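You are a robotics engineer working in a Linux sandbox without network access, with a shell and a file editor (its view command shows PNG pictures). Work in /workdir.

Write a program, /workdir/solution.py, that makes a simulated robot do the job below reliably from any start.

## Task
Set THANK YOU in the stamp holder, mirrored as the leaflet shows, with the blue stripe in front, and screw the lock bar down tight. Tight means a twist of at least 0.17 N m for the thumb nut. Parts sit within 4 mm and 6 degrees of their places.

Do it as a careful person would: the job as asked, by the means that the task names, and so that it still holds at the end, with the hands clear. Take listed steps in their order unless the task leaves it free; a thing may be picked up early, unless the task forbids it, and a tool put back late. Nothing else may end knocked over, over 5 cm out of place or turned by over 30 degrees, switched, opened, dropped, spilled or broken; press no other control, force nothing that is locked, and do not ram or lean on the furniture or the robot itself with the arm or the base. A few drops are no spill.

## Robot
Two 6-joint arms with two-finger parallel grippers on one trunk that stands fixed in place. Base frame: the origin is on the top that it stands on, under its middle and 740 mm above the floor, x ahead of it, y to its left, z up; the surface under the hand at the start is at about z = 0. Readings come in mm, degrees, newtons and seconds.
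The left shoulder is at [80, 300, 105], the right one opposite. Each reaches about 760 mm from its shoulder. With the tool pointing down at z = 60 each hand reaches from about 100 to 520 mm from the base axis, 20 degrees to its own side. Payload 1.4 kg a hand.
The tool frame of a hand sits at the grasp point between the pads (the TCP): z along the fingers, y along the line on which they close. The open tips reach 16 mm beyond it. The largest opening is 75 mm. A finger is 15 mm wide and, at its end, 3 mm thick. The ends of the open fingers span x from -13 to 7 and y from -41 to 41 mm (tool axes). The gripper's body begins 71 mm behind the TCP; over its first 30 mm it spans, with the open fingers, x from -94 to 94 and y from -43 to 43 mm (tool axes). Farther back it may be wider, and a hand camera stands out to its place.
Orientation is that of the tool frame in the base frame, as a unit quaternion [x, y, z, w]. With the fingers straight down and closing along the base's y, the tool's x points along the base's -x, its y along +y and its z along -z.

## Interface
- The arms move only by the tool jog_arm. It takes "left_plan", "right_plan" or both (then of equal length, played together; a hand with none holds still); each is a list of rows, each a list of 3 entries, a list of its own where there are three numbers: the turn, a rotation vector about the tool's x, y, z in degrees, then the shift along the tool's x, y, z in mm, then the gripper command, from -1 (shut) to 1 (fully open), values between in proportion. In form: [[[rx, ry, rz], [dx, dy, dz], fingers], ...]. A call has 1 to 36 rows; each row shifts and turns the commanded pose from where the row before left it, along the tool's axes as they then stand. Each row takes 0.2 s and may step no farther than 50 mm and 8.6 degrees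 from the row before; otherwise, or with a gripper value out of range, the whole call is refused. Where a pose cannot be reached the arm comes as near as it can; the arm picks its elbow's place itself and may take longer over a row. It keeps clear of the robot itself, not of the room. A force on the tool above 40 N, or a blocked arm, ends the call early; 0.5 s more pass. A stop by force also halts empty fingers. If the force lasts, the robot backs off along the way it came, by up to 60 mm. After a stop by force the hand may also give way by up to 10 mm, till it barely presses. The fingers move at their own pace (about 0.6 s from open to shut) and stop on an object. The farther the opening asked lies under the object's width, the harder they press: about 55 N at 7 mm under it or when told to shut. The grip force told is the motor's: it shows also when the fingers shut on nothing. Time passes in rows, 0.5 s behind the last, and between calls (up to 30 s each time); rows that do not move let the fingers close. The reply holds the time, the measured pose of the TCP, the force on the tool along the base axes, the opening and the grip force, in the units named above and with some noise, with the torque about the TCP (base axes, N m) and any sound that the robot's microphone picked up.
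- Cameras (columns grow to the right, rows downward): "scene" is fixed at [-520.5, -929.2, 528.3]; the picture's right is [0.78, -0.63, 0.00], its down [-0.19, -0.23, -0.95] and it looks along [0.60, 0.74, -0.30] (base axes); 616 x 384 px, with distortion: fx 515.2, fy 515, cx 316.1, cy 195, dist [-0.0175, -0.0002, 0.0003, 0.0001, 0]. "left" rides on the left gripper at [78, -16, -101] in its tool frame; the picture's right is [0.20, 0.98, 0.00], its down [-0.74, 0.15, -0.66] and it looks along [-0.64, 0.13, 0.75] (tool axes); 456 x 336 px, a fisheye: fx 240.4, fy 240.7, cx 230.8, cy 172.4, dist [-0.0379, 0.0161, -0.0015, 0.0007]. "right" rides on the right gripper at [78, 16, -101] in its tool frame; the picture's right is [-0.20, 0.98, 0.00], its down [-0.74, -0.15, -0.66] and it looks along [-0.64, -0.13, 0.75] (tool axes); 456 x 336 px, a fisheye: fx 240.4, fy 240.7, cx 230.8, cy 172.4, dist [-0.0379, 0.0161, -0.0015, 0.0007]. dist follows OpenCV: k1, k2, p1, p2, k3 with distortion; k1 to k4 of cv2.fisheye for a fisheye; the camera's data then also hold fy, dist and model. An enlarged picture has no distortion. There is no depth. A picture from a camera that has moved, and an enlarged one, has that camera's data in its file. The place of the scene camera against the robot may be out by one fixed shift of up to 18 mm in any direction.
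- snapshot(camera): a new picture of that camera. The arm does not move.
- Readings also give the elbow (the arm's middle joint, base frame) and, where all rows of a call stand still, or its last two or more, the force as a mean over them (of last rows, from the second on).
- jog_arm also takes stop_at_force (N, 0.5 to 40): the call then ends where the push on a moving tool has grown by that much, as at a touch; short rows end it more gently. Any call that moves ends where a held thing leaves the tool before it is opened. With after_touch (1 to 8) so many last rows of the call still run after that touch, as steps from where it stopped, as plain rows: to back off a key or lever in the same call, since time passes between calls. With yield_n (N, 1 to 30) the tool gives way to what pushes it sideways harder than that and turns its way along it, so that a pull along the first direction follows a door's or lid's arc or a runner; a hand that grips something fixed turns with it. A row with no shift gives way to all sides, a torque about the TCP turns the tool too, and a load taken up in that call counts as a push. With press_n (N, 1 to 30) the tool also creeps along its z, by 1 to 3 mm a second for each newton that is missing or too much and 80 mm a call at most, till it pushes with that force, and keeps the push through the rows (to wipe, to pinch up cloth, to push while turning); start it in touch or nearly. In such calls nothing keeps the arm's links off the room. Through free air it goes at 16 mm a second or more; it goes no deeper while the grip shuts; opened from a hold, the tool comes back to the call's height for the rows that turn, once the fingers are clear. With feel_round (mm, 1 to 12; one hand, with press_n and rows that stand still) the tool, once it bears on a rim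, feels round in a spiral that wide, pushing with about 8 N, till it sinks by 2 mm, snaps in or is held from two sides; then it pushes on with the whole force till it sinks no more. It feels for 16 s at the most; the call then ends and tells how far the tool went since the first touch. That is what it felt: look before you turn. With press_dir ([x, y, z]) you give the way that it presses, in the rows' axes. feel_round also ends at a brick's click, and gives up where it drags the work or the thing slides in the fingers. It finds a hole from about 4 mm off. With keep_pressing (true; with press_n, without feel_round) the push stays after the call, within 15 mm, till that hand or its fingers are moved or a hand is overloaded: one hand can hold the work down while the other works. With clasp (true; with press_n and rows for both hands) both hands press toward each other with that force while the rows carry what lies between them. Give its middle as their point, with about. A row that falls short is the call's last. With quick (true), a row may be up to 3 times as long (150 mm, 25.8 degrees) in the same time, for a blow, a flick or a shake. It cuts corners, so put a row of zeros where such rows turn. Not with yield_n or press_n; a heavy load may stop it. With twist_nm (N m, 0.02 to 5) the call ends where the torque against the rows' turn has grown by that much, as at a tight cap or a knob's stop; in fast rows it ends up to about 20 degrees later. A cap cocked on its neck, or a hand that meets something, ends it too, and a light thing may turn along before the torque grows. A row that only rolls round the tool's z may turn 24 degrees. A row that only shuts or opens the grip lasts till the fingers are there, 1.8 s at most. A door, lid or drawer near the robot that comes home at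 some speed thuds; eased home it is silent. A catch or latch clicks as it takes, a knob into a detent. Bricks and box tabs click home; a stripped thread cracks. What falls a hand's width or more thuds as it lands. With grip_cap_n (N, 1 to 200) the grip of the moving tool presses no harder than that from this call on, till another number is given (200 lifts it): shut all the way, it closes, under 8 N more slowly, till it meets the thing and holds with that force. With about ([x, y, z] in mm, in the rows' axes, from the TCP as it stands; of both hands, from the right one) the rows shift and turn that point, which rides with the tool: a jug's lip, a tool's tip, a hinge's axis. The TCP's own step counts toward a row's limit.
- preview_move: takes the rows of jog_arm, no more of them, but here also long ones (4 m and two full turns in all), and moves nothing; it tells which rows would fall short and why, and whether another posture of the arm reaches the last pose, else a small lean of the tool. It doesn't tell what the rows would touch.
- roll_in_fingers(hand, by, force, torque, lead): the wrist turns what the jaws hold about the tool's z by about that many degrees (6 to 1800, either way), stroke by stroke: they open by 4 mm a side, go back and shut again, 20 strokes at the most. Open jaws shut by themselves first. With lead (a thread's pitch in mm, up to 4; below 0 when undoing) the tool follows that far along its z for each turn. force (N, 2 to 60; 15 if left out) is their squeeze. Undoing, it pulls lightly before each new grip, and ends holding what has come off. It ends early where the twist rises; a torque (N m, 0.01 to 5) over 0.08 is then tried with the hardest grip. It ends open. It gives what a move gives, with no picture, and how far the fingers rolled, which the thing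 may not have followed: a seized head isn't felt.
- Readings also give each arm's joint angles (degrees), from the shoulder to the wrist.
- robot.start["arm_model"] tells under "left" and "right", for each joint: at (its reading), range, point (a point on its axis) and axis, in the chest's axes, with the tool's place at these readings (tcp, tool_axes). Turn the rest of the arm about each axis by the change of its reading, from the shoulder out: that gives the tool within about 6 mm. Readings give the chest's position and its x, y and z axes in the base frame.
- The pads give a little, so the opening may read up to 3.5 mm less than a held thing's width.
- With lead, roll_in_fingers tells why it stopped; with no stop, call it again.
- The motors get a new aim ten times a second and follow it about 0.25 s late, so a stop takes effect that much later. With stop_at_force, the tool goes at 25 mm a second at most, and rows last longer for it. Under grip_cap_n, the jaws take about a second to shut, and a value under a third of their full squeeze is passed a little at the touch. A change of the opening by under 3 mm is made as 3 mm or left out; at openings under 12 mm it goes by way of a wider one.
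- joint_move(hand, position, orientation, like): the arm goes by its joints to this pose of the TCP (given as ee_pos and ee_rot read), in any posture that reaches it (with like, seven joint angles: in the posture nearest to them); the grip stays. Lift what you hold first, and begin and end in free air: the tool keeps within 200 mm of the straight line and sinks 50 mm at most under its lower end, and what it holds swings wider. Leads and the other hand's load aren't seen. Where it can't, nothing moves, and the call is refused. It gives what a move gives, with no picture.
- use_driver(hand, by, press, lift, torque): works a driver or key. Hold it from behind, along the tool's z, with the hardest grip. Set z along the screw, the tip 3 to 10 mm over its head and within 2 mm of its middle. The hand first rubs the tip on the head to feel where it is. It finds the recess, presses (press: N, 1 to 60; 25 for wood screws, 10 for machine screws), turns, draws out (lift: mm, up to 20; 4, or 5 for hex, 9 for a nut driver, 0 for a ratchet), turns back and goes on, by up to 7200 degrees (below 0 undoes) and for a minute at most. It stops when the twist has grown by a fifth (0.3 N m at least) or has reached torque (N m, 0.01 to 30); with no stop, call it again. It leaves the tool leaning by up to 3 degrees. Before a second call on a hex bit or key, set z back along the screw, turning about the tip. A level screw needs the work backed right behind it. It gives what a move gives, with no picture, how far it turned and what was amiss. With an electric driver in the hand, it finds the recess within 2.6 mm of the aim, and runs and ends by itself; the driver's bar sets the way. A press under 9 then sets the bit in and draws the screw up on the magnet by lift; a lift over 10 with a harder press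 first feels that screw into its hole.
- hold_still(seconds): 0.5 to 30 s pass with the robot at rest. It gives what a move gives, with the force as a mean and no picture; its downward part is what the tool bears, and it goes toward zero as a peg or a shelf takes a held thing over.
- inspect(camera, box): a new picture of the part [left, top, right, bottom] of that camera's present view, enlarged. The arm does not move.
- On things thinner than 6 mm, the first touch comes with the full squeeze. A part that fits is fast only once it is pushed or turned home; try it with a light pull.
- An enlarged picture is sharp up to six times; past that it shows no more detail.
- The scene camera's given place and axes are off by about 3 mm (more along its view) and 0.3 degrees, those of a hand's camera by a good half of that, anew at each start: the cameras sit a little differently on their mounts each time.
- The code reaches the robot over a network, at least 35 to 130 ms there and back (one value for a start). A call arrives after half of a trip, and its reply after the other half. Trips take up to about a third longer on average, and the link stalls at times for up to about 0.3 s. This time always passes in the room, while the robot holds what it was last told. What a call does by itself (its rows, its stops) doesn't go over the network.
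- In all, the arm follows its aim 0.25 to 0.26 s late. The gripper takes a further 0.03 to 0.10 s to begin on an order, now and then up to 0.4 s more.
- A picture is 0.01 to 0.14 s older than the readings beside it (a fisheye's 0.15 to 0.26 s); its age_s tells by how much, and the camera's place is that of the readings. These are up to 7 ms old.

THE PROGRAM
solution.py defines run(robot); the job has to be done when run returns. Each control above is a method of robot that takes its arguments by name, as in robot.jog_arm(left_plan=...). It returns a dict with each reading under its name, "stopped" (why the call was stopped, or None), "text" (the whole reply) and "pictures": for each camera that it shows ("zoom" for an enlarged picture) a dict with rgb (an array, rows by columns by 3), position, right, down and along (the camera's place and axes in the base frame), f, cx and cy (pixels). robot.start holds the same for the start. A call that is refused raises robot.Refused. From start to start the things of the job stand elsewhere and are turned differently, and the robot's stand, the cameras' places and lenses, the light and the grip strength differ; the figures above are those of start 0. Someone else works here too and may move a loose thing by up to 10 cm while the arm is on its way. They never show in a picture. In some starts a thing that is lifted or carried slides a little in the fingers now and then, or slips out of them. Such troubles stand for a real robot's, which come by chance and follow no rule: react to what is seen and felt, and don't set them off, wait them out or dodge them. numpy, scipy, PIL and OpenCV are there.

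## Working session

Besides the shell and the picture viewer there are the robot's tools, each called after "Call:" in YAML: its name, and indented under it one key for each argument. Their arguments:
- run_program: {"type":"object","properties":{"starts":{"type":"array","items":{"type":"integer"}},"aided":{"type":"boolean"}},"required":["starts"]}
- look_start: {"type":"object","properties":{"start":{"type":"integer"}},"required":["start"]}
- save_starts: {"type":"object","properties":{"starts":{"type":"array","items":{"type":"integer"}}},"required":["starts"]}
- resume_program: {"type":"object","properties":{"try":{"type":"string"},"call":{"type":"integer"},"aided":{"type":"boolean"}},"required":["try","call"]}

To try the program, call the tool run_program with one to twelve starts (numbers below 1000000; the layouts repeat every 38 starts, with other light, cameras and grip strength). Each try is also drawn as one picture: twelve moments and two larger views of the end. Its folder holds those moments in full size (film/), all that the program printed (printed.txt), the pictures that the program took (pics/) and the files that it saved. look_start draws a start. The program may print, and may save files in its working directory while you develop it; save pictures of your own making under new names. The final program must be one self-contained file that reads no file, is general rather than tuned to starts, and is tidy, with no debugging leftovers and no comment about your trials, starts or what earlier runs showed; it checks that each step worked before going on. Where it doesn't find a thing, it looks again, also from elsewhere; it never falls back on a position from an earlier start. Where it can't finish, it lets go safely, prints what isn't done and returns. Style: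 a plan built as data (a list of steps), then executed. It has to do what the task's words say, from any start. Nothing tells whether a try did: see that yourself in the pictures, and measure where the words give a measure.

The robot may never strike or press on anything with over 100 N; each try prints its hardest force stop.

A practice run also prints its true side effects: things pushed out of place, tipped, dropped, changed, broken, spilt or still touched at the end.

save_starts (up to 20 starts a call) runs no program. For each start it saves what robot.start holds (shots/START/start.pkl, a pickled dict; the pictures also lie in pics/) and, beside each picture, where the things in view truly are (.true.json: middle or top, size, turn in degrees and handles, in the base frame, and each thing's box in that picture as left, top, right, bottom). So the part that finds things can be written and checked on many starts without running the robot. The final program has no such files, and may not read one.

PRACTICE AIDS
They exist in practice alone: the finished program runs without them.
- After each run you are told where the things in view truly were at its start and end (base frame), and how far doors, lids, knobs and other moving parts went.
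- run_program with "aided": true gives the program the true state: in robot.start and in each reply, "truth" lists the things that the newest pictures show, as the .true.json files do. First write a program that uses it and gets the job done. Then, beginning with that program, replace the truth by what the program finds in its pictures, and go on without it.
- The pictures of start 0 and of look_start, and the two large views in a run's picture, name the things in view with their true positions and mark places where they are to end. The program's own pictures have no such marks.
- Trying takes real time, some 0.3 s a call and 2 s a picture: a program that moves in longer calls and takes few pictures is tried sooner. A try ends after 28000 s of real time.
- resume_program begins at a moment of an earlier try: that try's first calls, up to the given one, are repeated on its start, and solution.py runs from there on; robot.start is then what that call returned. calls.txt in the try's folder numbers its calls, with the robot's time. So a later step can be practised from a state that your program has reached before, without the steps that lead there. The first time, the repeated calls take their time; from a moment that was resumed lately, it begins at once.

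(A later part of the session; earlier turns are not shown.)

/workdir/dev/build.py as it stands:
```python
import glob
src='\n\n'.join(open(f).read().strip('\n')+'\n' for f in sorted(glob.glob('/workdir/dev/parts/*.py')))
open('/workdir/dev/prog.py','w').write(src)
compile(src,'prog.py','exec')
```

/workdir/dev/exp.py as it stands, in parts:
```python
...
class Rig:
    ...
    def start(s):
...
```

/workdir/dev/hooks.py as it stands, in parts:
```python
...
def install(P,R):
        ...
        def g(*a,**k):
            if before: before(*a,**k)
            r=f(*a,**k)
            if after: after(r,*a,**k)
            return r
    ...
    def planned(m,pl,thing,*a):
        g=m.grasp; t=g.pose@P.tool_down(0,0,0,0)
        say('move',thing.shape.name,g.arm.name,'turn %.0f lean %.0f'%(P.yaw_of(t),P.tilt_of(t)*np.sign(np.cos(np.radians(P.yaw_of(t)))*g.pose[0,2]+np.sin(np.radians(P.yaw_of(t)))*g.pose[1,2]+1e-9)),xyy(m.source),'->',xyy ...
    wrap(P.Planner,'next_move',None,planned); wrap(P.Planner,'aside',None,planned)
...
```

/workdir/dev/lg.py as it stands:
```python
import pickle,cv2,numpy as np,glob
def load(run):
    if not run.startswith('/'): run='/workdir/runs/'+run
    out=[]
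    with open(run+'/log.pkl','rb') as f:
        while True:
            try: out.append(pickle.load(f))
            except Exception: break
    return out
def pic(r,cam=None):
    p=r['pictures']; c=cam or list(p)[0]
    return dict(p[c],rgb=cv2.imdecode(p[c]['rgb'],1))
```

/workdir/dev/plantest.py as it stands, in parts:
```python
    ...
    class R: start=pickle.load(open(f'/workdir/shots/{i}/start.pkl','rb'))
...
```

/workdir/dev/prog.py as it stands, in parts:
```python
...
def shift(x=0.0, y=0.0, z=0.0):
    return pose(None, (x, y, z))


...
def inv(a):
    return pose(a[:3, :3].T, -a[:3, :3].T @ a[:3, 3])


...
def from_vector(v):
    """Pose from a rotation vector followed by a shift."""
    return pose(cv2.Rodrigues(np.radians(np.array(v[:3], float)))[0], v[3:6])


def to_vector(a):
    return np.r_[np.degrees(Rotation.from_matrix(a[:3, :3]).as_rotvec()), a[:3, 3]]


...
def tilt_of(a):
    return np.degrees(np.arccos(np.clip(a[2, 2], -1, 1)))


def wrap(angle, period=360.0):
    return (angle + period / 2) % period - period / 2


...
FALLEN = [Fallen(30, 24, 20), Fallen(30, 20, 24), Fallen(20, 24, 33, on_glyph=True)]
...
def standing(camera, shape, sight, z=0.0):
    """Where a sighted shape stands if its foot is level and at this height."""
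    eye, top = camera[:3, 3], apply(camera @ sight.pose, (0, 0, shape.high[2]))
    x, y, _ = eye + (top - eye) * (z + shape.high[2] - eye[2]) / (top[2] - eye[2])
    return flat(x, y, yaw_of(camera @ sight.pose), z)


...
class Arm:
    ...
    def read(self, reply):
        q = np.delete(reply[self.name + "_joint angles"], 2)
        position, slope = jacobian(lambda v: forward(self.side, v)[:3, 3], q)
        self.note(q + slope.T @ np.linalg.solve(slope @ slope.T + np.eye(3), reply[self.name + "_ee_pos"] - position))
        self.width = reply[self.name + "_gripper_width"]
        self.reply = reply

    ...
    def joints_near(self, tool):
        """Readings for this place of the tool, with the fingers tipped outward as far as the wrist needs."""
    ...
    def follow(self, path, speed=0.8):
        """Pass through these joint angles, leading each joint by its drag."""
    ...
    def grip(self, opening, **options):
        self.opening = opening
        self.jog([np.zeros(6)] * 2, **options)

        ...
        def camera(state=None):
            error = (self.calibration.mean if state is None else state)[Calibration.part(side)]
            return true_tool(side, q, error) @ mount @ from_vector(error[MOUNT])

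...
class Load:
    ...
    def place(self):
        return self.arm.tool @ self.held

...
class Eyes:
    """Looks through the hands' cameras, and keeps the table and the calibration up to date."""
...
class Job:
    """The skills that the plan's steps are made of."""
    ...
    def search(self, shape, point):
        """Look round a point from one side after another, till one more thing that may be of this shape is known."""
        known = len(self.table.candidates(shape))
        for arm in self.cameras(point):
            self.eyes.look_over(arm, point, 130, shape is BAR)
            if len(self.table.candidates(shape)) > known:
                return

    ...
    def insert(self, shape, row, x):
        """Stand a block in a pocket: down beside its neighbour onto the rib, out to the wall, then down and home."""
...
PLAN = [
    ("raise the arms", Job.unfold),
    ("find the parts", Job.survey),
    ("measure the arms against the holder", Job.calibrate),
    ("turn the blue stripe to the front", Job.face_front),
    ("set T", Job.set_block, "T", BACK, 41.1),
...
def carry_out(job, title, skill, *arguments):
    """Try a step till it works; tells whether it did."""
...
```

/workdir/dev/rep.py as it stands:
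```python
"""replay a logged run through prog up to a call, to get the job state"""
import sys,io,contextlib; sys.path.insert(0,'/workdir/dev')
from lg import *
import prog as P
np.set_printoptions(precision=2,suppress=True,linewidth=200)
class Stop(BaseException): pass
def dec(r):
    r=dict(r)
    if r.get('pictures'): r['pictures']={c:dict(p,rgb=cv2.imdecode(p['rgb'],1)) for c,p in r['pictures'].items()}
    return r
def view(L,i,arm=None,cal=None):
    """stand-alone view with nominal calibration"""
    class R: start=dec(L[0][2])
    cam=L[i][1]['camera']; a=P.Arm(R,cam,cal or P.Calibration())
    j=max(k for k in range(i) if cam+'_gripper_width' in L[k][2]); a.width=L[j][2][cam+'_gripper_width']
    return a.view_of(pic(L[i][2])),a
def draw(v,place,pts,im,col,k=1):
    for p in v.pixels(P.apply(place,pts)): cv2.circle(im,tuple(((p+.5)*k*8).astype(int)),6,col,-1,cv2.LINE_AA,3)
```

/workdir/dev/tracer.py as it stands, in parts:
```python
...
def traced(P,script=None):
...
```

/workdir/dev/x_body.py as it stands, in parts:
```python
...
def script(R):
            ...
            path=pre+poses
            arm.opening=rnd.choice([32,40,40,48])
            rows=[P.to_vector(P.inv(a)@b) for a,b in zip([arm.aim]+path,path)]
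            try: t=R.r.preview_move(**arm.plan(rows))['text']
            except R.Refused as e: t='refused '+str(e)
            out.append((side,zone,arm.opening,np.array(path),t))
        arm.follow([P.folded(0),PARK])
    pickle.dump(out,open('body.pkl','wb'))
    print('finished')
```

```bash
cd /workdir && python - <<'E'
p='dev/hooks.py'; s=open(p).read()
s=s.replace("""xyy(m.source),'->',xyy(m.target),'effort %.1f'%m.effort,""","""'sway %.0f'%P.to_vector(P.inv(g.pose)@g.reach)[0],xyy(m.source),'->',xyy(m.target),'effort %.1f'%m.effort,""")
s=s.replace("""    R.J=J
""","""    def fallen(r,v,*a):
        for sh,si in r: say('  fallen',P.FALLEN.index(sh),xyy(P.standing(v.camera(),sh,si)),'%.2f %.2f'%(si.score,si.shown),'z%.1f'%(v.camera()@si.pose)[2,3])
    wrap(P,'fallen_blocks_in',None,fallen)
    wrap(P.Job,'search',lambda j,s,p:say('SEARCH',s.name,p))
    wrap(P.Job,'set_down',None,lambda r,j,p:say(' set down',xyy(p),'tilt %.0f'%P.tilt_of(p)))
    R.J=J
""")
open(p,'w').write(s)
E
cat > dev/x_fall.py <<'E'
"""dev: lets each block fall once after its first lift, to practise finding and righting it"""
import numpy as np,contextlib,os,re
import prog as P
def script(R):
    job=P.Job(R); done=set(); rng=np.random.default_rng(int(re.search(r'start(\d+)',os.getcwd())[1]))
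    rise=P.Job.rise
    def short(n): return n.lower().replace('letter ','').replace(' block','').split()[-1]
    def show(name):
        print('TRUTH',[(t['name'],np.round(t['centre']),round(t.get('yaw',0)),round(t.get('tilt',0))) for t in R.truth if short(t['name'])==name.lower() and 'centre' in t])
    def rise2(j,arm):
        rise(j,arm)
        if j.load and j.load.shape.name not in done and isinstance(j.load.shape,P.Block):
            done.add(j.load.shape.name); R.J['last']=j.load.shape.name
            t=arm.tool; v=[(0,45,0),(0,-40,0),(42,0,0),(-42,0,0),(25,30,0)][rng.integers(5)]
            with contextlib.suppress(P.Trouble):
                arm.follow([arm.joints_near(P.shift(z=rng.uniform(0,25))@t@P.from_vector(np.r_[v,0,0,0]))])
            print('DROPPING',j.load.shape.name,v,j.load.place[:3,3])
            arm.grip(60); arm.follow([arm.joints_near(P.shift(z=30)@t)]); arm.grip(0)
    P.Job.rise=rise2
    lo=P.Eyes.look_over
    def look_over(e,*a,**k):
        r=lo(e,*a,**k)
        if 'last' in R.J and (job.left_at is not None or any(t.shape in P.FALLEN for t in r) or not r): show(R.J['last'])
        return r
    P.Eyes.look_over=look_over
    for step in P.PLAN[:11]+P.PLAN[-1:]:
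        P.carry_out(job,*step)
    print('finished')
E
cat > solution.py <<'E'
import sys,os,re; sys.path.insert(0,'/workdir/dev')
import prog, tracer, x_fall
n=int(re.search(r'start(\d+)',os.getcwd())[1])
run=tracer.traced(prog,x_fall.script if n in (2,4,7,10) else None)
E
python dev/build.py
```

```text
(no output)
```

Call:
run_program:
  starts: [2,4,7,10,8,18,34,3,31,9]
  aided: true

```text
start 2: the program ran to its end; ended at 1926 s after 1126 calls; force stops 0; side effects: lantern holder tipped; lantern post0 tipped; lantern post1 tipped; lantern post2 tipped; lantern post3 tipped; lantern post3 was pushed out of place; picture: runs/036_start2/film.png
truly, at the start (base frame, mm): stamp holder middle [331.0, 49.0, 21.0], turned -81.0 degrees; letter t block middle [348.0, -326.0, 17.0], turned 63.0 degrees; letter h block middle [395.0, 299.0, 17.0], turned 131.0 degrees; letter a block middle [392.0, -115.0, 17.0], turned -168.0 degrees; letter n block middle [233.0, -80.0, 17.0], turned -108.0 degrees; letter k block middle [424.0, 151.0, 17.0], turned 38.0 degrees; heart block middle [168.0, 145.0, 17.0], turned -86.0 degrees; letter y block middle [455.0, -190.0, 17.0], turned 177.0 degrees; letter o block middle [149.0, -134.0, 17.0], turned 48.0 degrees; letter u block middle [197.0, -13.0, 17.0], turned -86.0 degrees; heart block middle [200.0, 311.0, 17.0], turned 57.0 degrees; lock bar middle [464.0, -40.0, 6.0], turned 87.0 degrees; thumb nut middle [481.0, 75.0, 7.0], turned 62.0 degrees; thumb nut middle [282.0, -99.0, 7.0], turned 132.0 degrees; lantern post middle [435.0, -383.0, 80.0], turned 90.0 degrees; letter v block middle [325.0, 265.0, 17.0], turned -89.0 degrees
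truly, at the end (base frame, mm): stamp holder middle [331.0, 49.0, 21.0], turned -81.0 degrees; letter t block middle [362.0, 12.0, 29.0], turned -81.0 degrees; letter h block middle [359.0, 32.0, 29.0], turned -81.0 degrees; letter a block middle [356.0, 52.0, 29.0], turned -81.0 degrees; letter n block middle [353.0, 72.0, 29.0], turned 99.0 degrees; letter k block middle [349.0, 92.0, 29.0], turned -81.0 degrees; heart block middle [161.0, 148.0, 17.0], turned -89.0 degrees; letter y block middle [316.0, 29.0, 29.0], turned -82.0 degrees; letter o block middle [312.0, 52.0, 29.0], turned -81.0 degrees; letter u block middle [197.0, -11.0, 17.0], turned -82.0 degrees; heart block middle [200.0, 311.0, 17.0], turned 57.0 degrees; lock bar middle [463.0, -39.0, 6.0], turned 85.0 degrees; thumb nut middle [481.0, 75.0, 7.0], turned 62.0 degrees; thumb nut middle [282.0, -102.0, 7.0], turned 137.0 degrees; pink mailer middle [112.0, 690.0, 2.0], turned -90.0 degrees; pink mailer back wall middle [203.0, 690.0, 2.0], turned to -0.0 degrees (shut 90.0, open 0.0)
truly, parts that move: pink mailer back wall turns from 90 (shut) to 0 (open) degrees: -0 at the start, -0 to -0 on the way, -0 at the end; pink mailer right back ear turns from 90 (shut) to 0 (open) degrees: 0 at the start, 0 to 0 on the way, 0 at the end; pink mailer right outer wall turns from 90 (shut) to 0 (open) degrees: -0 at the start, -0 to -0 on the way, -0 at the end; pink mailer right lid wing turns from 90 (shut) to 0 (open) degrees: 0 at the start, 0 to 0 on the way, 0 at the end
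finished

start 4: the program ran to its end; ended at 1370 s after 788 calls; force stops 0; side effects: none; picture: runs/036_start4/film.png
truly, at the start (base frame, mm): stamp holder middle [294.0, 5.0, 21.0], turned -93.0 degrees; letter t block middle [151.0, 45.0, 17.0], turned 79.0 degrees; letter h block middle [269.0, 207.0, 17.0], turned 90.0 degrees; letter a block middle [277.0, -135.0, 17.0], turned -134.0 degrees; letter n block middle [352.0, 257.0, 17.0], turned -15.0 degrees; letter k block middle [104.0, -62.0, 17.0], turned -28.0 degrees; heart block middle [248.0, 129.0, 17.0], turned 78.0 degrees; letter y block middle [309.0, -190.0, 17.0], turned 132.0 degrees; letter o block middle [378.0, -225.0, 17.0], turned -36.0 degrees; letter u block middle [154.0, 85.0, 17.0], turned -177.0 degrees; lock bar middle [404.0, 51.0, 6.0], turned 69.0 degrees; thumb nut middle [203.0, 81.0, 7.0], turned 142.0 degrees; thumb nut middle [159.0, -80.0, 7.0], turned -24.0 degrees; lantern post middle [385.0, -383.0, 80.0], turned 90.0 degrees; lantern post middle [385.0, -431.0, 80.0], turned 90.0 degrees; letter v block middle [275.0, 265.0, 17.0], turned -89.0 degrees
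truly, at the end (base frame, mm): stamp holder middle [294.0, 5.0, 21.0], turned -93.0 degrees; letter t block middle [318.0, -37.0, 29.0], turned -93.0 degrees; letter h block middle [125.0, 241.0, 10.0], turned 64.0 degrees; letter a block middle [320.0, 1.0, 29.0], turned -93.0 degrees; letter n block middle [321.0, 22.0, 29.0], turned 87.0 degrees; letter k block middle [322.0, 42.0, 29.0], turned -93.0 degrees; heart block middle [248.0, 129.0, 17.0], turned 78.0 degrees; letter y block middle [276.0, -13.0, 29.0], turned -94.0 degrees; letter o block middle [276.0, 9.0, 29.0], turned -93.0 degrees; letter u block middle [152.0, 91.0, 17.0], turned 172.0 degrees; heart block middle [138.0, 174.0, 17.0], turned 25.0 degrees; lock bar middle [404.0, 51.0, 6.0], turned 69.0 degrees; thumb nut middle [203.0, 81.0, 7.0], turned 142.0 degrees; thumb nut middle [159.0, -80.0, 7.0], turned -24.0 degrees; pink mailer back wall middle [153.0, 690.0, 2.0], turned to -0.0 degrees (shut 90.0, open 0.0); pink mailer middle [62.0, 690.0, 2.0], turned -90.0 degrees
truly, parts that move: pink mailer back wall turns from 90 (shut) to 0 (open) degrees: -0 at the start, -0 to -0 on the way, -0 at the end; pink mailer right back ear turns from 90 (shut) to 0 (open) degrees: 0 at the start, 0 to 0 on the way, 0 at the end; pink mailer right lid wing turns from 90 (shut) to 0 (open) degrees: 0 at the start, 0 to 0 on the way, 0 at the end
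finished

start 7: the program ran to its end; ended at 1065 s after 638 calls; force stops 0; side effects: none; picture: runs/036_start7/film.png
truly, at the start (base frame, mm): stamp holder middle [339.0, -2.0, 21.0], turned -97.0 degrees; letter t block middle [425.0, -150.0, 17.0], turned -177.0 degrees; letter h block middle [452.0, 131.0, 17.0], turned -114.0 degrees; letter a block middle [196.0, 226.0, 17.0], turned 159.0 degrees; letter n block middle [313.0, 160.0, 17.0], turned -15.0 degrees; letter k block middle [242.0, -11.0, 17.0], turned 14.0 degrees; heart block middle [262.0, 149.0, 17.0], turned 102.0 degrees; letter y block middle [146.0, -48.0, 17.0], turned 149.0 degrees; letter o block middle [405.0, -262.0, 17.0], turned -166.0 degrees; letter u block middle [234.0, 305.0, 17.0], turned 163.0 degrees; heart block middle [286.0, -162.0, 17.0], turned 39.0 degrees; lock bar middle [446.0, -34.0, 6.0], turned 100.0 degrees; thumb nut middle [238.0, 48.0, 7.0], turned 99.0 degrees; thumb nut middle [130.0, 24.0, 7.0], turned 71.0 degrees; lantern post middle [435.0, -383.0, 80.0], turned 90.0 degrees; letter v block middle [325.0, 265.0, 17.0], turned -89.0 degrees
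truly, at the end (base frame, mm): stamp holder middle [339.0, -2.0, 21.0], turned -97.0 degrees; letter t block middle [359.0, -46.0, 29.0], turned -97.0 degrees; letter h block middle [361.0, -26.0, 29.0], turned -97.0 degrees; letter a block middle [125.0, 188.0, 10.0], turned -153.0 degrees; letter n block middle [268.0, 212.0, 12.0], turned -179.0 degrees; letter k block middle [188.0, 9.0, 10.0], turned -74.0 degrees; heart block middle [261.0, 149.0, 17.0], turned 103.0 degrees; letter y block middle [226.0, -66.0, 10.0], turned -119.0 degrees; letter o block middle [395.0, -342.0, 10.0], turned 128.0 degrees; letter u block middle [264.0, 243.0, 17.0], turned 179.0 degrees; heart block middle [286.0, -162.0, 17.0], turned 39.0 degrees; lock bar middle [446.0, -34.0, 6.0], turned 100.0 degrees; thumb nut middle [239.0, 49.0, 7.0], turned 98.0 degrees; thumb nut middle [130.0, 24.0, 7.0], turned 71.0 degrees; pink mailer middle [112.0, 690.0, 2.0], turned -90.0 degrees; pink mailer back wall middle [203.0, 690.0, 2.0], turned to -0.0 degrees (shut 90.0, open 0.0)
truly, parts that move: pink mailer back wall turns from 90 (shut) to 0 (open) degrees: -0 at the start, -0 to -0 on the way, -0 at the end; pink mailer right back ear turns from 90 (shut) to 0 (open) degrees: 0 at the start, 0 to 0 on the way, 0 at the end; pink mailer right outer wall turns from 90 (shut) to 0 (open) degrees: -0 at the start, -0 to -0 on the way, -0 at the end; pink mailer right lid wing turns from 90 (shut) to 0 (open) degrees: 0 at the start, 0 to 0 on the way, 0 at the end; pink mailer right inner wall turns from 90 (shut) to 0 (open) degrees: 0 at the start, 0 to 0 on the way, 0 at the end
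finished

start 10: the program ran to its end; ended at 4105 s after 2469 calls; force stops 0; side effects: stamp block e was pushed out of place; picture: runs/036_start10/film.png
truly, at the start (base frame, mm): stamp holder middle [333.0, -20.0, 21.0], turned -87.0 degrees; letter t block middle [448.0, 111.0, 17.0], turned 113.0 degrees; letter a block middle [225.0, -65.0, 17.0], turned 49.0 degrees; letter n block middle [139.0, -67.0, 17.0], turned -86.0 degrees; letter k block middle [288.0, 135.0, 17.0], turned -82.0 degrees; heart block middle [458.0, 189.0, 17.0], turned -2.0 degrees; letter y block middle [164.0, -186.0, 17.0], turned 58.0 degrees; letter o block middle [325.0, -211.0, 17.0], turned 177.0 degrees; letter u block middle [174.0, 27.0, 17.0], turned 129.0 degrees; heart block middle [109.0, 134.0, 17.0], turned 160.0 degrees; lock bar middle [454.0, -73.0, 6.0], turned -96.0 degrees; thumb nut middle [380.0, -164.0, 7.0], turned 62.0 degrees; thumb nut middle [275.0, -246.0, 7.0], turned 57.0 degrees; letter e block middle [325.0, -295.0, 17.0], turned -87.0 degrees; letter v block middle [325.0, 215.0, 17.0], turned -89.0 degrees; lantern post middle [435.0, -433.0, 80.0], turned 90.0 degrees
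truly, at the end (base frame, mm): stamp holder middle [333.0, -20.0, 21.0], turned -87.0 degrees; letter t block middle [361.0, -59.0, 29.0], turned -87.0 degrees; letter h block middle [360.0, -39.0, 29.0], turned 93.0 degrees; letter a block middle [358.0, -19.0, 29.0], turned -87.0 degrees; letter n block middle [357.0, 1.0, 29.0], turned -87.0 degrees; letter k block middle [356.0, 21.0, 29.0], turned -87.0 degrees; heart block middle [466.0, 197.0, 17.0], turned -2.0 degrees; letter y block middle [316.0, -40.0, 29.0], turned -87.0 degrees; letter o block middle [315.0, -20.0, 29.0], turned 93.0 degrees; letter u block middle [176.0, 28.0, 17.0], turned 129.0 degrees; heart block middle [109.0, 134.0, 17.0], turned 160.0 degrees; lock bar middle [454.0, -73.0, 6.0], turned -96.0 degrees; thumb nut middle [380.0, -164.0, 7.0], turned 62.0 degrees; thumb nut middle [275.0, -246.0, 7.0], turned 57.0 degrees; pink mailer left outer wall middle [112.0, 765.0, 2.0], turned to -0.0 degrees (shut 90.0, open 0.0); pink mailer back wall middle [203.0, 640.0, 2.0], turned to -0.0 degrees (shut 90.0, open 0.0)
truly, parts that move: pink mailer back wall turns from 90 (shut) to 0 (open) degrees: -0 at the start, -0 to -0 on the way, -0 at the end; pink mailer right back ear turns from 90 (shut) to 0 (open) degrees: 0 at the start, 0 to 0 on the way, 0 at the end; pink mailer right lid wing turns from 90 (shut) to 0 (open) degrees: 0 at the start, 0 to 0 on the way, 0 at the end; pink mailer right inner wall turns from 90 (shut) to 0 (open) degrees: 0 at the start, 0 to 0 on the way, 0 at the end; pink mailer right wall top turns from 90 (shut) to 0 (open) degrees: 0 at the start, 0 to 0 on the way, 0 at the end; pink mailer left outer wall turns from 90 (shut) to 0 (open) degrees: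 -0 at the start, -0 to -0 on the way, -0 at the end; pink mailer left back ear turns from 90 (shut) to 0 (open) degrees: 0 at the start, 0 to 0 on the way, 0 at the end; pink mailer lid turns from 90 (shut) to 0 (open) degrees: -0 at the start, -0 to -0 on the way, -0 at the end
finished

start 8: the program ran to its end; ended at 973 s after 569 calls; force stops 0; side effects: none; picture: runs/036_start8/film.png
truly, at the start (base frame, mm): stamp holder middle [292.0, -26.0, 21.0], turned -100.0 degrees; letter t block middle [170.0, -18.0, 17.0], turned 173.0 degrees; letter h block middle [107.0, -130.0, 17.0], turned -31.0 degrees; letter a block middle [244.0, -208.0, 17.0], turned 91.0 degrees; letter n block middle [125.0, -72.0, 17.0], turned 117.0 degrees; letter k block middle [189.0, -68.0, 17.0], turned -37.0 degrees; heart block middle [78.0, -23.0, 17.0], turned 135.0 degrees; letter y block middle [288.0, -165.0, 17.0], turned 174.0 degrees; letter u block middle [373.0, 125.0, 17.0], turned 15.0 degrees; heart block middle [283.0, 173.0, 17.0], turned -50.0 degrees; lock bar middle [414.0, -139.0, 6.0], turned -99.0 degrees; thumb nut middle [198.0, 76.0, 7.0], turned 71.0 degrees; thumb nut middle [329.0, -352.0, 7.0], turned 60.0 degrees; lantern post middle [385.0, -433.0, 80.0], turned 90.0 degrees; letter e block middle [275.0, -295.0, 17.0], turned -87.0 degrees; letter v block middle [275.0, 215.0, 17.0], turned -89.0 degrees
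truly, at the end (base frame, mm): stamp holder middle [292.0, -26.0, 21.0], turned -100.0 degrees; letter t block middle [310.0, -70.0, 29.0], turned -100.0 degrees; letter h block middle [314.0, -50.0, 29.0], turned -100.0 degrees; letter a block middle [317.0, -30.0, 29.0], turned -100.0 degrees; letter n block middle [321.0, -11.0, 29.0], turned 80.0 degrees; letter k block middle [323.0, 9.0, 29.0], turned -100.0 degrees; heart block middle [268.0, -63.0, 29.0], turned -100.0 degrees; letter y block middle [271.0, -43.0, 29.0], turned -100.0 degrees; letter o block middle [274.0, -23.0, 29.0], turned 80.0 degrees; letter u block middle [278.0, -4.0, 29.0], turned -100.0 degrees; heart block middle [281.0, 17.0, 29.0], turned -100.0 degrees; lock bar middle [491.0, -142.0, 6.0], turned -90.0 degrees; thumb nut middle [198.0, 76.0, 7.0], turned 71.0 degrees; thumb nut middle [329.0, -352.0, 7.0], turned 60.0 degrees; pink mailer back wall middle [153.0, 640.0, 2.0], turned to -0.0 degrees (shut 90.0, open 0.0); doily panel middle [235.0, -575.0, 59.0], turned 0.0 degrees
truly, parts that move: pink mailer back wall turns from 90 (shut) to 0 (open) degrees: -0 at the start, -0 to -0 on the way, -0 at the end; pink mailer right lid wing turns from 90 (shut) to 0 (open) degrees: 0 at the start, 0 to 0 on the way, 0 at the end
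Not done: put the lock bar on; press the lock bar down; put the right nut on; put the left nut on; t

start 18: the program ran to its end; ended at 469 s after 354 calls; force stops 0; side effects: none; picture: runs/036_start18/film.png
truly, at the start (base frame, mm): stamp holder middle [315.0, 69.0, 21.0], turned 89.0 degrees; letter t block middle [333.0, -101.0, 17.0], turned 122.0 degrees; letter h block middle [134.0, 294.0, 17.0], turned 32.0 degrees; letter a block middle [147.0, 76.0, 17.0], turned 60.0 degrees; letter n block middle [270.0, 199.0, 17.0], turned 26.0 degrees; letter k block middle [260.0, 320.0, 17.0], turned -111.0 degrees; heart block middle [202.0, 111.0, 17.0], turned 153.0 degrees; letter y block middle [281.0, -72.0, 17.0], turned -81.0 degrees; letter o block middle [379.0, -213.0, 17.0], turned -141.0 degrees; letter u block middle [245.0, -132.0, 17.0], turned -113.0 degrees; heart block middle [169.0, 196.0, 17.0], turned 34.0 degrees; lock bar middle [440.0, -50.0, 6.0], turned -114.0 degrees; thumb nut middle [450.0, -191.0, 7.0], turned 158.0 degrees; thumb nut middle [556.0, -183.0, 7.0], turned 4.0 degrees; lantern post middle [435.0, -383.0, 80.0], turned 90.0 degrees; letter v block middle [325.0, 265.0, 17.0], turned -89.0 degrees
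truly, at the end (base frame, mm): stamp holder middle [309.0, 69.0, 21.0], turned -97.0 degrees; letter t block middle [329.0, 26.0, 29.0], turned -97.0 degrees; letter h block middle [134.0, 294.0, 17.0], turned 32.0 degrees; letter a block middle [147.0, 76.0, 17.0], turned 60.0 degrees; letter n block middle [270.0, 199.0, 17.0], turned 26.0 degrees; letter k block middle [260.0, 320.0, 17.0], turned -111.0 degrees; heart block middle [159.0, 124.0, 17.0], turned -180.0 degrees; letter y block middle [281.0, -72.0, 17.0], turned -81.0 degrees; letter o block middle [379.0, -213.0, 17.0], turned -141.0 degrees; letter u block middle [245.0, -132.0, 17.0], turned -113.0 degrees; heart block middle [169.0, 196.0, 17.0], turned 34.0 degrees; lock bar middle [440.0, -50.0, 6.0], turned -114.0 degrees; thumb nut middle [450.0, -191.0, 7.0], turned 158.0 degrees; thumb nut middle [556.0, -183.0, 7.0], turned 4.0 degrees; pink mailer middle [112.0, 690.0, 2.0], turned -90.0 degrees; pink mailer back wall middle [203.0, 690.0, 2.0], turned to -0.0 degrees (shut 90.0, open 0.0)
truly, parts that move: pink mailer front wall turns from 90 (shut) to 0 (open) degrees: 0 at the start, 0 to 0 on the way, 0 at the end; pink mailer right outer wall turns from 90 (shut) to 0 (open) degrees: -0 at the start, -0 to -0 on the way, -0 at the end; pink mailer right wall top turns from 90 (shut) to 0 (open) degrees: 0 at the start, 0 to 0 on the way, 0 at the end; pink mailer right back ear turns from 90 (shut) to 0 (open) degrees: 0 at the start, 0 to 0 on the way, 0 at the end; pink mailer right lid wing turns from 90 (shut) to 0 (open) degrees: 0 at the start, 0 to 0 on the way, 0 at the end; pink mailer back wall turns from 90 (shut) to 0 (open) degrees: -0 at the start, -0 to -0 on the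 way, -0 at the end; pink mailer right inner wall turns from 90 (shut) to 0 (open) degrees: 0 at the start, 0 to 0 on the way, 0 at the end
Not done: set H; set A; set N; set K; set Y; set O; set U; set the right heart; set the left heart;

start 34: the program ran to its end; ended at 1955 s after 976 calls; force stops 0; side effects: none; picture: runs/036_start34/film.png
truly, at the start (base frame, mm): stamp holder middle [274.0, -11.0, 21.0], turned -164.0 degrees; letter t block middle [56.0, 176.0, 17.0], turned 14.0 degrees; letter h block middle [367.0, 292.0, 17.0], turned -40.0 degrees; letter a block middle [198.0, 107.0, 17.0], turned -103.0 degrees; letter n block middle [183.0, 159.0, 17.0], turned 180.0 degrees; letter k block middle [296.0, 206.0, 17.0], turned 15.0 degrees; heart block middle [1.0, 162.0, 17.0], turned -149.0 degrees; letter y block middle [312.0, 113.0, 17.0], turned -4.0 degrees; letter o block middle [387.0, -249.0, 17.0], turned -10.0 degrees; letter u block middle [337.0, 160.0, 17.0], turned -172.0 degrees; heart block middle [254.0, 260.0, 17.0], turned -137.0 degrees; lock bar middle [406.0, 79.0, 6.0], turned -89.0 degrees; thumb nut middle [151.0, 116.0, 7.0], turned -84.0 degrees; thumb nut middle [242.0, 128.0, 7.0], turned 92.0 degrees; lantern post middle [385.0, -333.0, 80.0], turned 90.0 degrees; letter e block middle [275.0, -195.0, 17.0], turned -87.0 degrees
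truly, at the end (base frame, mm): stamp holder middle [270.0, -15.0, 21.0], turned -101.0 degrees; letter t block middle [287.0, -60.0, 29.0], turned -101.0 degrees; letter h block middle [291.0, -40.0, 29.0], turned -101.0 degrees; letter a block middle [295.0, -21.0, 29.0], turned -101.0 degrees; letter n block middle [299.0, -1.0, 29.0], turned 79.0 degrees; letter k block middle [303.0, 19.0, 29.0], turned -101.0 degrees; heart block middle [260.0, 27.0, 29.0], turned -101.0 degrees; letter y block middle [248.0, -32.0, 29.0], turned -101.0 degrees; letter o block middle [253.0, -12.0, 29.0], turned 79.0 degrees; letter u block middle [256.0, 8.0, 29.0], turned -101.0 degrees; heart block middle [244.0, -51.0, 29.0], turned -101.0 degrees; lock bar middle [274.0, -15.0, 24.0], turned -101.0 degrees; thumb nut middle [260.0, -84.0, 36.0], turned 160.0 degrees; thumb nut middle [287.0, 53.0, 36.0], turned -59.0 degrees; pink mailer right back ear middle [151.0, 624.0, 2.0], turned to 0.0 degrees (shut 90.0, open 0.0); pink mailer right outer wall middle [62.0, 615.0, 2.0], turned to -0.0 degrees (shut 90.0, open 0.0)
truly, parts that move: pink mailer right back ear turns from 90 (shut) to 0 (open) degrees: 0 at the start, 0 to 0 on the way, 0 at the end; pink mailer right outer wall turns from 90 (shut) to 0 (open) degrees: -0 at the start, -0 to -0 on the way, -0 at the end; pink mailer right lid wing turns from 90 (shut) to 0 (open) degrees: 0 at the start, 0 to 0 on the way, 0 at the end; pink mailer back wall turns from 90 (shut) to 0 (open) degrees: -0 at the start, -0 to -0 on the way, -0 at the end
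THANK YOU is set and the lock bar is tight.

start 3: the program ran to its end; ended at 1911 s after 1023 calls; force stops 0; side effects: none; picture: runs/036_start3/film.png
truly, at the start (base frame, mm): stamp holder middle [309.0, 106.0, 21.0], turned -90.0 degrees; letter t block middle [427.0, 7.0, 17.0], turned -112.0 degrees; letter h block middle [453.0, 381.0, 17.0], turned 100.0 degrees; letter a block middle [527.0, -131.0, 17.0], turned -157.0 degrees; letter n block middle [254.0, 299.0, 17.0], turned -129.0 degrees; letter k block middle [414.0, 147.0, 17.0], turned -45.0 degrees; heart block middle [216.0, 124.0, 17.0], turned 103.0 degrees; letter y block middle [157.0, 56.0, 17.0], turned 150.0 degrees; letter o block middle [234.0, 245.0, 17.0], turned -7.0 degrees; letter u block middle [371.0, -75.0, 17.0], turned -94.0 degrees; heart block middle [286.0, -25.0, 17.0], turned 6.0 degrees; lock bar middle [478.0, 193.0, 6.0], turned 102.0 degrees; thumb nut middle [169.0, 178.0, 7.0], turned 13.0 degrees; thumb nut middle [171.0, -100.0, 7.0], turned -147.0 degrees; lantern post middle [434.0, -285.0, 80.0], turned 90.0 degrees; lantern post middle [435.0, -341.0, 80.0], turned 90.0 degrees
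truly, at the end (base frame, mm): stamp holder middle [309.0, 106.0, 21.0], turned -90.0 degrees; letter t block middle [334.0, 65.0, 29.0], turned -90.0 degrees; letter h block middle [334.0, 85.0, 29.0], turned 89.0 degrees; letter a block middle [334.0, 105.0, 29.0], turned -91.0 degrees; letter n block middle [334.0, 125.0, 29.0], turned -90.0 degrees; letter k block middle [334.0, 145.0, 29.0], turned -90.0 degrees; heart block middle [291.0, 65.0, 29.0], turned -90.0 degrees; letter y block middle [291.0, 85.0, 29.0], turned -90.0 degrees; letter o block middle [291.0, 105.0, 29.0], turned -90.0 degrees; letter u block middle [291.0, 125.0, 29.0], turned -91.0 degrees; heart block middle [291.0, 146.0, 29.0], turned -90.0 degrees; lock bar middle [313.0, 106.0, 24.0], turned 89.0 degrees; thumb nut middle [312.0, 36.0, 36.0], turned -123.0 degrees; thumb nut middle [313.0, 176.0, 36.0], turned 81.0 degrees; pink mailer right outer wall middle [112.0, 665.0, 2.0], turned to -0.0 degrees (shut 90.0, open 0.0); pink mailer right wall top middle [112.0, 630.0, 2.0], turned to 0.0 degrees (shut 90.0, open 0.0)
truly, parts that move: pink mailer right outer wall turns from 90 (shut) to 0 (open) degrees: -0 at the start, -0 to -0 on the way, -0 at the end; pink mailer right wall top turns from 90 (shut) to 0 (open) degrees: 0 at the start, 0 to 0 on the way, 0 at the end; pink mailer right inner wall turns from 90 (shut) to 0 (open) degrees: 0 at the start, 0 to 0 on the way, 0 at the end; pink mailer right lid wing turns from 90 (shut) to 0 (open) degrees: 0 at the start, 0 to 0 on the way, 0 at the end
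THANK YOU is set and the lock bar is tight.

start 31: the program ran to its end; ended at 1618 s after 858 calls; force stops 0; side effects: none; picture: runs/036_start31/film.png
truly, at the start (base frame, mm): stamp holder middle [331.0, 37.0, 21.0], turned -1.0 degrees; letter t block middle [133.0, -203.0, 17.0], turned 35.0 degrees; letter h block middle [313.0, 338.0, 17.0], turned -162.0 degrees; letter a block middle [157.0, 75.0, 17.0], turned -162.0 degrees; letter n block middle [325.0, 209.0, 17.0], turned 3.0 degrees; letter k block middle [378.0, 206.0, 17.0], turned 174.0 degrees; heart block middle [165.0, -58.0, 17.0], turned -146.0 degrees; letter y block middle [366.0, -100.0, 17.0], turned -82.0 degrees; letter o block middle [342.0, -193.0, 17.0], turned -175.0 degrees; letter u block middle [432.0, 232.0, 17.0], turned 112.0 degrees; heart block middle [219.0, -59.0, 17.0], turned 38.0 degrees; lock bar middle [478.0, 50.0, 6.0], turned -100.0 degrees; thumb nut middle [295.0, -59.0, 7.0], turned 68.0 degrees; thumb nut middle [445.0, -218.0, 7.0], turned -143.0 degrees; lantern post middle [435.0, -383.0, 80.0], turned 90.0 degrees; letter v block middle [325.0, 265.0, 17.0], turned -89.0 degrees
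truly, at the end (base frame, mm): stamp holder middle [331.0, 38.0, 21.0], turned -79.0 degrees; letter t block middle [363.0, 3.0, 29.0], turned -79.0 degrees; letter h block middle [360.0, 22.0, 29.0], turned 101.0 degrees; letter a block middle [356.0, 42.0, 29.0], turned -79.0 degrees; letter n block middle [352.0, 62.0, 29.0], turned -79.0 degrees; letter k block middle [348.0, 81.0, 29.0], turned -79.0 degrees; letter o block middle [313.0, 35.0, 29.0], turned -79.0 degrees; letter u block middle [310.0, 54.0, 29.0], turned -79.0 degrees; heart block middle [306.0, 74.0, 29.0], turned -80.0 degrees; lock bar middle [529.0, 48.0, 6.0], turned -92.0 degrees; pink mailer middle [112.0, 690.0, 2.0], turned -90.0 degrees; pink mailer back wall middle [203.0, 690.0, 2.0], turned to -0.0 degrees (shut 90.0, open 0.0); pink mailer front wall middle [22.0, 690.0, 2.0], turned to 0.0 degrees (shut 90.0, open 0.0); pink mailer right outer wall middle [112.0, 565.0, 2.0], turned to -0.0 degrees (shut 90.0, open 0.0); pink mailer right back ear middle [201.0, 574.0, 2.0], turned to 0.0 degrees (shut 90.0, open 0.0); pink mailer right front ear middle [23.0, 574.0, 2.0], turned to -0.0 degrees (shut 90.0, open 0.0)
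truly, parts that move: pink mailer back wall turns from 90 (shut) to 0 (open) degrees: -0 at the start, -0 to -0 on the way, -0 at the end; pink mailer front wall turns from 90 (shut) to 0 (open) degrees: 0 at the start, 0 to 0 on the way, 0 at the end; pink mailer right back ear turns from 90 (shut) to 0 (open) degrees: 0 at the start, 0 to 0 on the way, 0 at the end; pink mailer right lid wing turns from 90 (shut) to 0 (open) degrees: 0 at the start, 0 to 0 on the way, 0 at the end; pink mailer right outer wall turns from 90 (shut) to 0 (open) degrees: -0 at the start, -0 to -0 on the way, -0 at the end; pink mailer right front ear turns from 90 (shut) to 0 (open) degrees: -0 at the start, -0 to -0 on the way, -0 at the end
Not done: put the lock bar on; press the lock bar down; put the right nut on; put the left nut on; t

start 9: the program ran to its end; ended at 378 s after 246 calls; force stops 0; side effects: none; picture: runs/036_start9/film.png
truly, at the start (base frame, mm): stamp holder middle [261.0, 19.0, 21.0], turned -97.0 degrees; letter t block middle [416.0, -83.0, 17.0], turned -168.0 degrees; letter h block middle [111.0, 135.0, 17.0], turned -26.0 degrees; letter a block middle [225.0, -119.0, 17.0], turned 112.0 degrees; letter n block middle [408.0, 246.0, 17.0], turned -119.0 degrees; letter k block middle [338.0, 182.0, 17.0], turned 64.0 degrees; heart block middle [292.0, 154.0, 17.0], turned -97.0 degrees; letter y block middle [404.0, -142.0, 17.0], turned -178.0 degrees; letter o block middle [43.0, -104.0, 17.0], turned 117.0 degrees; letter u block middle [254.0, 196.0, 17.0], turned 127.0 degrees; heart block middle [109.0, 51.0, 17.0], turned -7.0 degrees; lock bar middle [391.0, 30.0, 6.0], turned 57.0 degrees; thumb nut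 middle [356.0, -221.0, 7.0], turned 26.0 degrees; thumb nut middle [123.0, -119.0, 7.0], turned -177.0 degrees; lantern post middle [385.0, -333.0, 80.0], turned 90.0 degrees; letter v block middle [275.0, 315.0, 17.0], turned -89.0 degrees
truly, at the end (base frame, mm): stamp holder middle [261.0, 19.0, 21.0], turned -97.0 degrees; letter t block middle [281.0, -24.0, 29.0], turned -97.0 degrees; letter h block middle [284.0, -4.0, 29.0], turned -97.0 degrees; letter a block middle [112.0, -293.0, 10.0], turned -47.0 degrees; letter n block middle [408.0, 246.0, 17.0], turned -119.0 degrees; letter k block middle [338.0, 182.0, 17.0], turned 64.0 degrees; heart block middle [292.0, 154.0, 17.0], turned -97.0 degrees; letter y block middle [404.0, -142.0, 17.0], turned -178.0 degrees; letter o block middle [43.0, -104.0, 17.0], turned 117.0 degrees; letter u block middle [254.0, 196.0, 17.0], turned 127.0 degrees; heart block middle [109.0, 51.0, 17.0], turned -7.0 degrees; lock bar middle [391.0, 30.0, 6.0], turned 57.0 degrees; thumb nut middle [356.0, -221.0, 7.0], turned 26.0 degrees; thumb nut middle [123.0, -119.0, 7.0], turned -177.0 degrees; pink mailer right back ear middle [151.0, 624.0, 2.0], turned to 0.0 degrees (shut 90.0, open 0.0); pink mailer back wall middle [153.0, 740.0, 2.0], turned to -0.0 degrees (shut 90.0, open 0.0)
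truly, parts that move: pink mailer right lid wing turns from 90 (shut) to 0 (open) degrees: 0 at the start, 0 to 0 on the way, 0 at the end; pink mailer lid turns from 90 (shut) to 0 (open) degrees: -0 at the start, -0 to -0 on the way, -0 at the end; pink mailer right back ear turns from 90 (shut) to 0 (open) degrees: 0 at the start, 0 to 0 on the way, 0 at the end; pink mailer back wall turns from 90 (shut) to 0 (open) degrees: -0 at the start, -0 to -0 on the way, -0 at the end; pink mailer right outer wall turns from 90 (shut) to 0 (open) degrees: -0 at the start, -0 to -0 on the way, -0 at the end
Not done: set A; set N; set K; set Y; set O; set U; set the right heart; set the left heart; check b
```

```bash
cd /workdir; grep -n -A45 "===== put the lock" runs/036_start8/out.txt | cut -c1-190
```

```text
170: 465  796 ===== put the lock bar on
171- 465  796 move bar right turn 0 lean 30 sway 28 (412 -141 80) -> (335 150 30) effort 13.1 DETOUR
172- 470  801   measure 0.67 0.75 s0.2 [ 0.4 -0.2 -0.  -3.4  5.4 -0.1]
173- 472  803   measure 0.66 0.65 s0.8 [-0.7 -0.4  0.2  1.1 -0.7 -0.9]
174-put the lock bar on: the grip missed it
175- 474  811 RECOVER
176- 478  818 move bar right turn 0 lean 40 sway 14 (406 -144 80) -> (335 150 30) effort 10.2 DETOUR
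177- 485  824   measure 0.03 0.85 s0.0 [-0.1  0.3  1.3 -0.7 -1.6  2.2]
178- 485  824 NOT THERE bar
179- 485  824 SEARCH bar [ 406.3 -143.8]
180- 488  824 move bar right turn 0 lean 20 sway 28 (426 -146 77) -> (260 125 0) effort 34.0 DETOUR
181- 494  833   measure 0.67 0.61 s0.2 [ 0.1 -0.2 -0.  -1.4 -0.5  0.1]
182- 496  835   measure 0.65 0.58 s0.6 [-0.5 -0.6  0.3  0.8  0.1 -0.1]
183-put the lock bar on: the grip missed it
184- 499  847 RECOVER
185- 503  854 move bar right turn 0 lean 30 sway 28 (426 -147 77) -> (335 150 30) effort 36.8 DETOUR
186- 509  859   measure 0.59 0.87 s0.7 [  0.   -0.4   8.3   1.6 -12.3  -0.9]
187- 511  862   measure 0.57 0.65 s1.4 [ 0.8 -0.8  0.3  1.3 -0.3 -1.5]
188-put the lock bar on: the grip missed it
189- 514  873 RECOVER
190- 518  880 move bar right turn 0 lean 10 sway 28 (438 -149 85) -> (260 125 0) effort 81.3 DETOUR
191- 524  886   measure 0.58 0.45 s0.4 [ -0.6  -0.3   4.1   1.2 -12.6   0.8]
192- 526  888   measure 0.55 0.55 s4.3 [ 1.4 -5.   2.6  2.1  0.8  0.7]
193-put the lock bar on: the grip missed it
194- 528  896 RECOVER
195- 532  903 move bar right turn 0 lean -20 sway -28 (451 -149 -91) -> (260 125 180) effort 121.2 DETOUR
196- 538  914   measure 0.68 0.97 s0.6 [-0.   0.6 -0.1 -1.1 10.3 -0.8]
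197- 540  916   measure 0.64 0.90 s0.7 [-0.   0.9  0.1  0.4 -0.1 -0.1]
198-put the lock bar on: the grip missed it
199- 544  932 RECOVER
200- 548  939 move bar right turn 0 lean -10 sway -28 (461 -147 -91) -> (260 125 180) effort 161.4 DETOUR
201- 554  944   measure 0.60 0.96 s0.4 [-0.1  0.3 -0.1 -1.2 11.1 -0.8]
202- 557  947   measure 0.57 0.94 s0.5 [ 0.1  0.4  0.   0.   0.2 -0.8]
203-put the lock bar on: the grip missed it
204- 559  954 RECOVER
205- 563  962 ===== take the hands away
206- 563  962 RECOVER
207-Not done: put the lock bar on; press the lock bar down; put the right nut on; put the left nut on; tighten the right nut; tighten the left nut
208-END clock 973 calls 569 pics 203 cpu 63 mem 256
```

```bash
cd /workdir && grep -A22 "===== put the lock" runs/036_start31/out.txt | cut -c1-190; grep -A10 "===== put the lock" runs/036_start3/out.txt | cut -c1-190; grep -A10 "===== put the lock" runs/036_start34/out.txt | cut -c1-190
```

```text
 746 1376 ===== put the lock bar on
 746 1376 move bar right turn 0 lean 40 sway 14 (480 52 81) -> (335 -125 -30) effort 12.1 DETOUR
 755 1394   measure 0.62 0.74 s0.3 [ 0.2  0.2 -0.6 -2.6  0.3 -0.3]
 757 1396   measure 0.62 0.63 s0.6 [ 0.3 -0.2  0.2  2.   0.  -0.9]
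put the lock bar on: the grip missed it
 761 1413 RECOVER
 765 1420 move bar left turn 0 lean -30 sway -28 (479 50 -99) -> (235 100 60) effort 13.5 DETOUR
 775 1440   measure 0.70 0.94 s0.9 [-0.2 -1.1 -0.9 -4.6 10.4  0.3]
 778 1444   measure 0.69 0.87 s0.6 [ 0.6 -0.5  0.1 -0.2  0.1  0.6]
put the lock bar on: the grip missed it
 782 1460 RECOVER
 786 1467 move bar left turn 0 lean 30 sway 28 (490 52 80) -> (335 -125 -30) effort 19.8 DETOUR
 793 1478   measure 0.12 0.66 s0.0 [ 0.  -1.5 -2.7 -2.  -8.   5.2]
 793 1478 NOT THERE bar
 793 1478 SEARCH bar [490.3  52.3]
 797 1478 move bar right turn 0 lean 30 sway 28 (505 52 81) -> (335 -125 -30) effort 64.8 DETOUR
 806 1500   measure 0.63 0.63 s0.8 [ 0.6  0.8  1.3 -4.2  3.2  0.5]
 808 1504   measure 0.60 0.72 s0.4 [-1.   0.1  0.4  0.1 -0.6 -0.1]
put the lock bar on: the fingers did not get round it
 809 1511 RECOVER
 811 1515 move bar left turn 0 lean -20 sway -28 (502 49 -98) -> (235 100 60) effort 54.8 DETOUR
 821 1534   measure 0.68 0.72 s0.8 [ 1.8 -0.5  0.7 -3.2  2.3  0.6]
 823 1536   measure 0.67 0.73 s0.9 [ 2.3 -0.3  0.   0.3  0.1  0.5]
 630 1034 ===== put the lock bar on
 630 1034 move bar left turn 0 lean 40 sway -14 (472 193 -78) -> (210 0 -90) effort 14.2 DETOUR
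 636 1040   measure 0.61 0.83 s0.3 [-0.5 -0.2 -0.5 -3.   0.8  0. ]
 638 1042   measure 0.63 0.68 s0.7 [ 0.  -0.6 -0.2  0.8  0.5 -0.4]
 641 1053  took w16.5 [-0.1  0.1 -0.  -0.9 -0.  -0.6]
 644 1057   load 0.57 0.62 s0.0 [-8.5  0.1 -4.2  2.3 -1.4 -0.2] [-0.2  0.5 -3.4  2.  -1.  -0.5]
 649 1063   load 0.58 0.63 s0.0 [-6.8 -0.4 -0.6  0.1 -0.3  0.2] [-0.5  0.3 -3.7  2.  -1.1 -0.3]
 652 1072   at [212.6  -1.    1.1]
 654 1076  set down (210 0 -90) tilt 0
 654 1076 move bar left turn 0 lean 10 sway 0 (213 -1 -90) -> (307 108 -90) effort 0.1 last
 660 1080   measure 0.61 0.83 s1.1 [ 2.6  0.3  1.  -0.5  2.1  1.5]
 563  985 ===== put the lock bar on
 563  985 move bar left turn 0 lean 30 sway -28 (397 82 -88) -> (185 -125 0) effort 67.5 DETOUR
 571 1000   measure 0.68 0.73 s0.4 [-0.6  0.3 -0.9 -2.1 -1.6 -0.4]
 573 1003   measure 0.70 0.65 s0.8 [ 0.5 -0.1 -0.2  0.4  1.1 -1.1]
put the lock bar on: the grip missed it
 575 1010 RECOVER
 579 1017 move bar right turn 0 lean 0 sway 28 (395 84 91) -> (185 -125 0) effort 64.7 DETOUR
 589 1036   measure 0.00 0.43 s0.0 [0. 0. 0. 0. 0. 0.]
 589 1036 NOT THERE bar
 589 1036 SEARCH bar [395.3  84.3]
 592 1036 move bar left turn 0 lean 20 sway 0 (303 130 -62) -> (266 -14 -100) effort 0.4 last
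```

```bash
cd /workdir && cat dev/replay.py | head -60; ls runs/036_start8 runs/036_start8/pics | head -30; cat dev/pics.py
```

```text
"""feed a logged run to a program version; gives the job at a call"""
import sys,io,contextlib; sys.path.insert(0,'/workdir/dev')
from lg import *
from rep import dec
class Stop(BaseException): pass
class Fake:
    class Refused(Exception): pass
    def __init__(s,L,upto): s.L=L; s.n=0; s.upto=upto; s.start=dec(L[0][2])
    def __getattr__(s,name):
        def f(**k):
            s.n+=1
            if s.n>s.upto: raise Stop()
            if s.L[s.n][0]!=name: print('diverged',s.n,name,s.L[s.n][0]); raise Stop()
            return dec(s.L[s.n][2])
        return f
def replay(P,L,upto):
    R=Fake(L,upto); job=P.Job(R)
    try:
        for step in P.PLAN: P.carry_out(job,*step)
    except Stop: pass
    return job,R
runs/036_start8:
calls.txt
film
film.png
log.pkl
out.txt
pics
printed.txt
solution.py

runs/036_start8/pics:
000_left.json
000_left.png
000_right.json
000_right.png
000_scene.json
000_scene.png
010_left.json
010_left.png
011_zoom.json
011_zoom.png
013_left.json
013_left.png
014_zoom.json
014_zoom.png
015_zoom.json
015_zoom.png
018_left.json
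018_left.png
021_left.json
"""pics.py RUN COLS i j-k ... -> /tmp/a.png"""
import sys; sys.path.insert(0,'/workdir/dev')
from lg import *
L=load(sys.argv[1]); cols=int(sys.argv[2]); idx=[]
for a in sys.argv[3:]:
    idx+=list(range(int(a.split('-')[0]),int(a.split('-')[1])+1)) if '-' in a else [int(a)]
ims=[]
for i in idx:
    if i<len(L) and L[i][2].get('pictures'):
        im=pic(L[i][2])['rgb'][...,::-1]; c=np.zeros((456,456,3),np.uint8); im=im[:456,:456]; c[:im.shape[0],:im.shape[1]]=im
        cv2.putText(c,str(i),(5,20),0,.7,(0,0,255),2); ims.append(c)
while len(ims)%cols: ims.append(ims[0]*0)
cv2.imwrite('/tmp/a.png',np.vstack([np.hstack(ims[i:i+cols]) for i in range(0,len(ims),cols)]))
```

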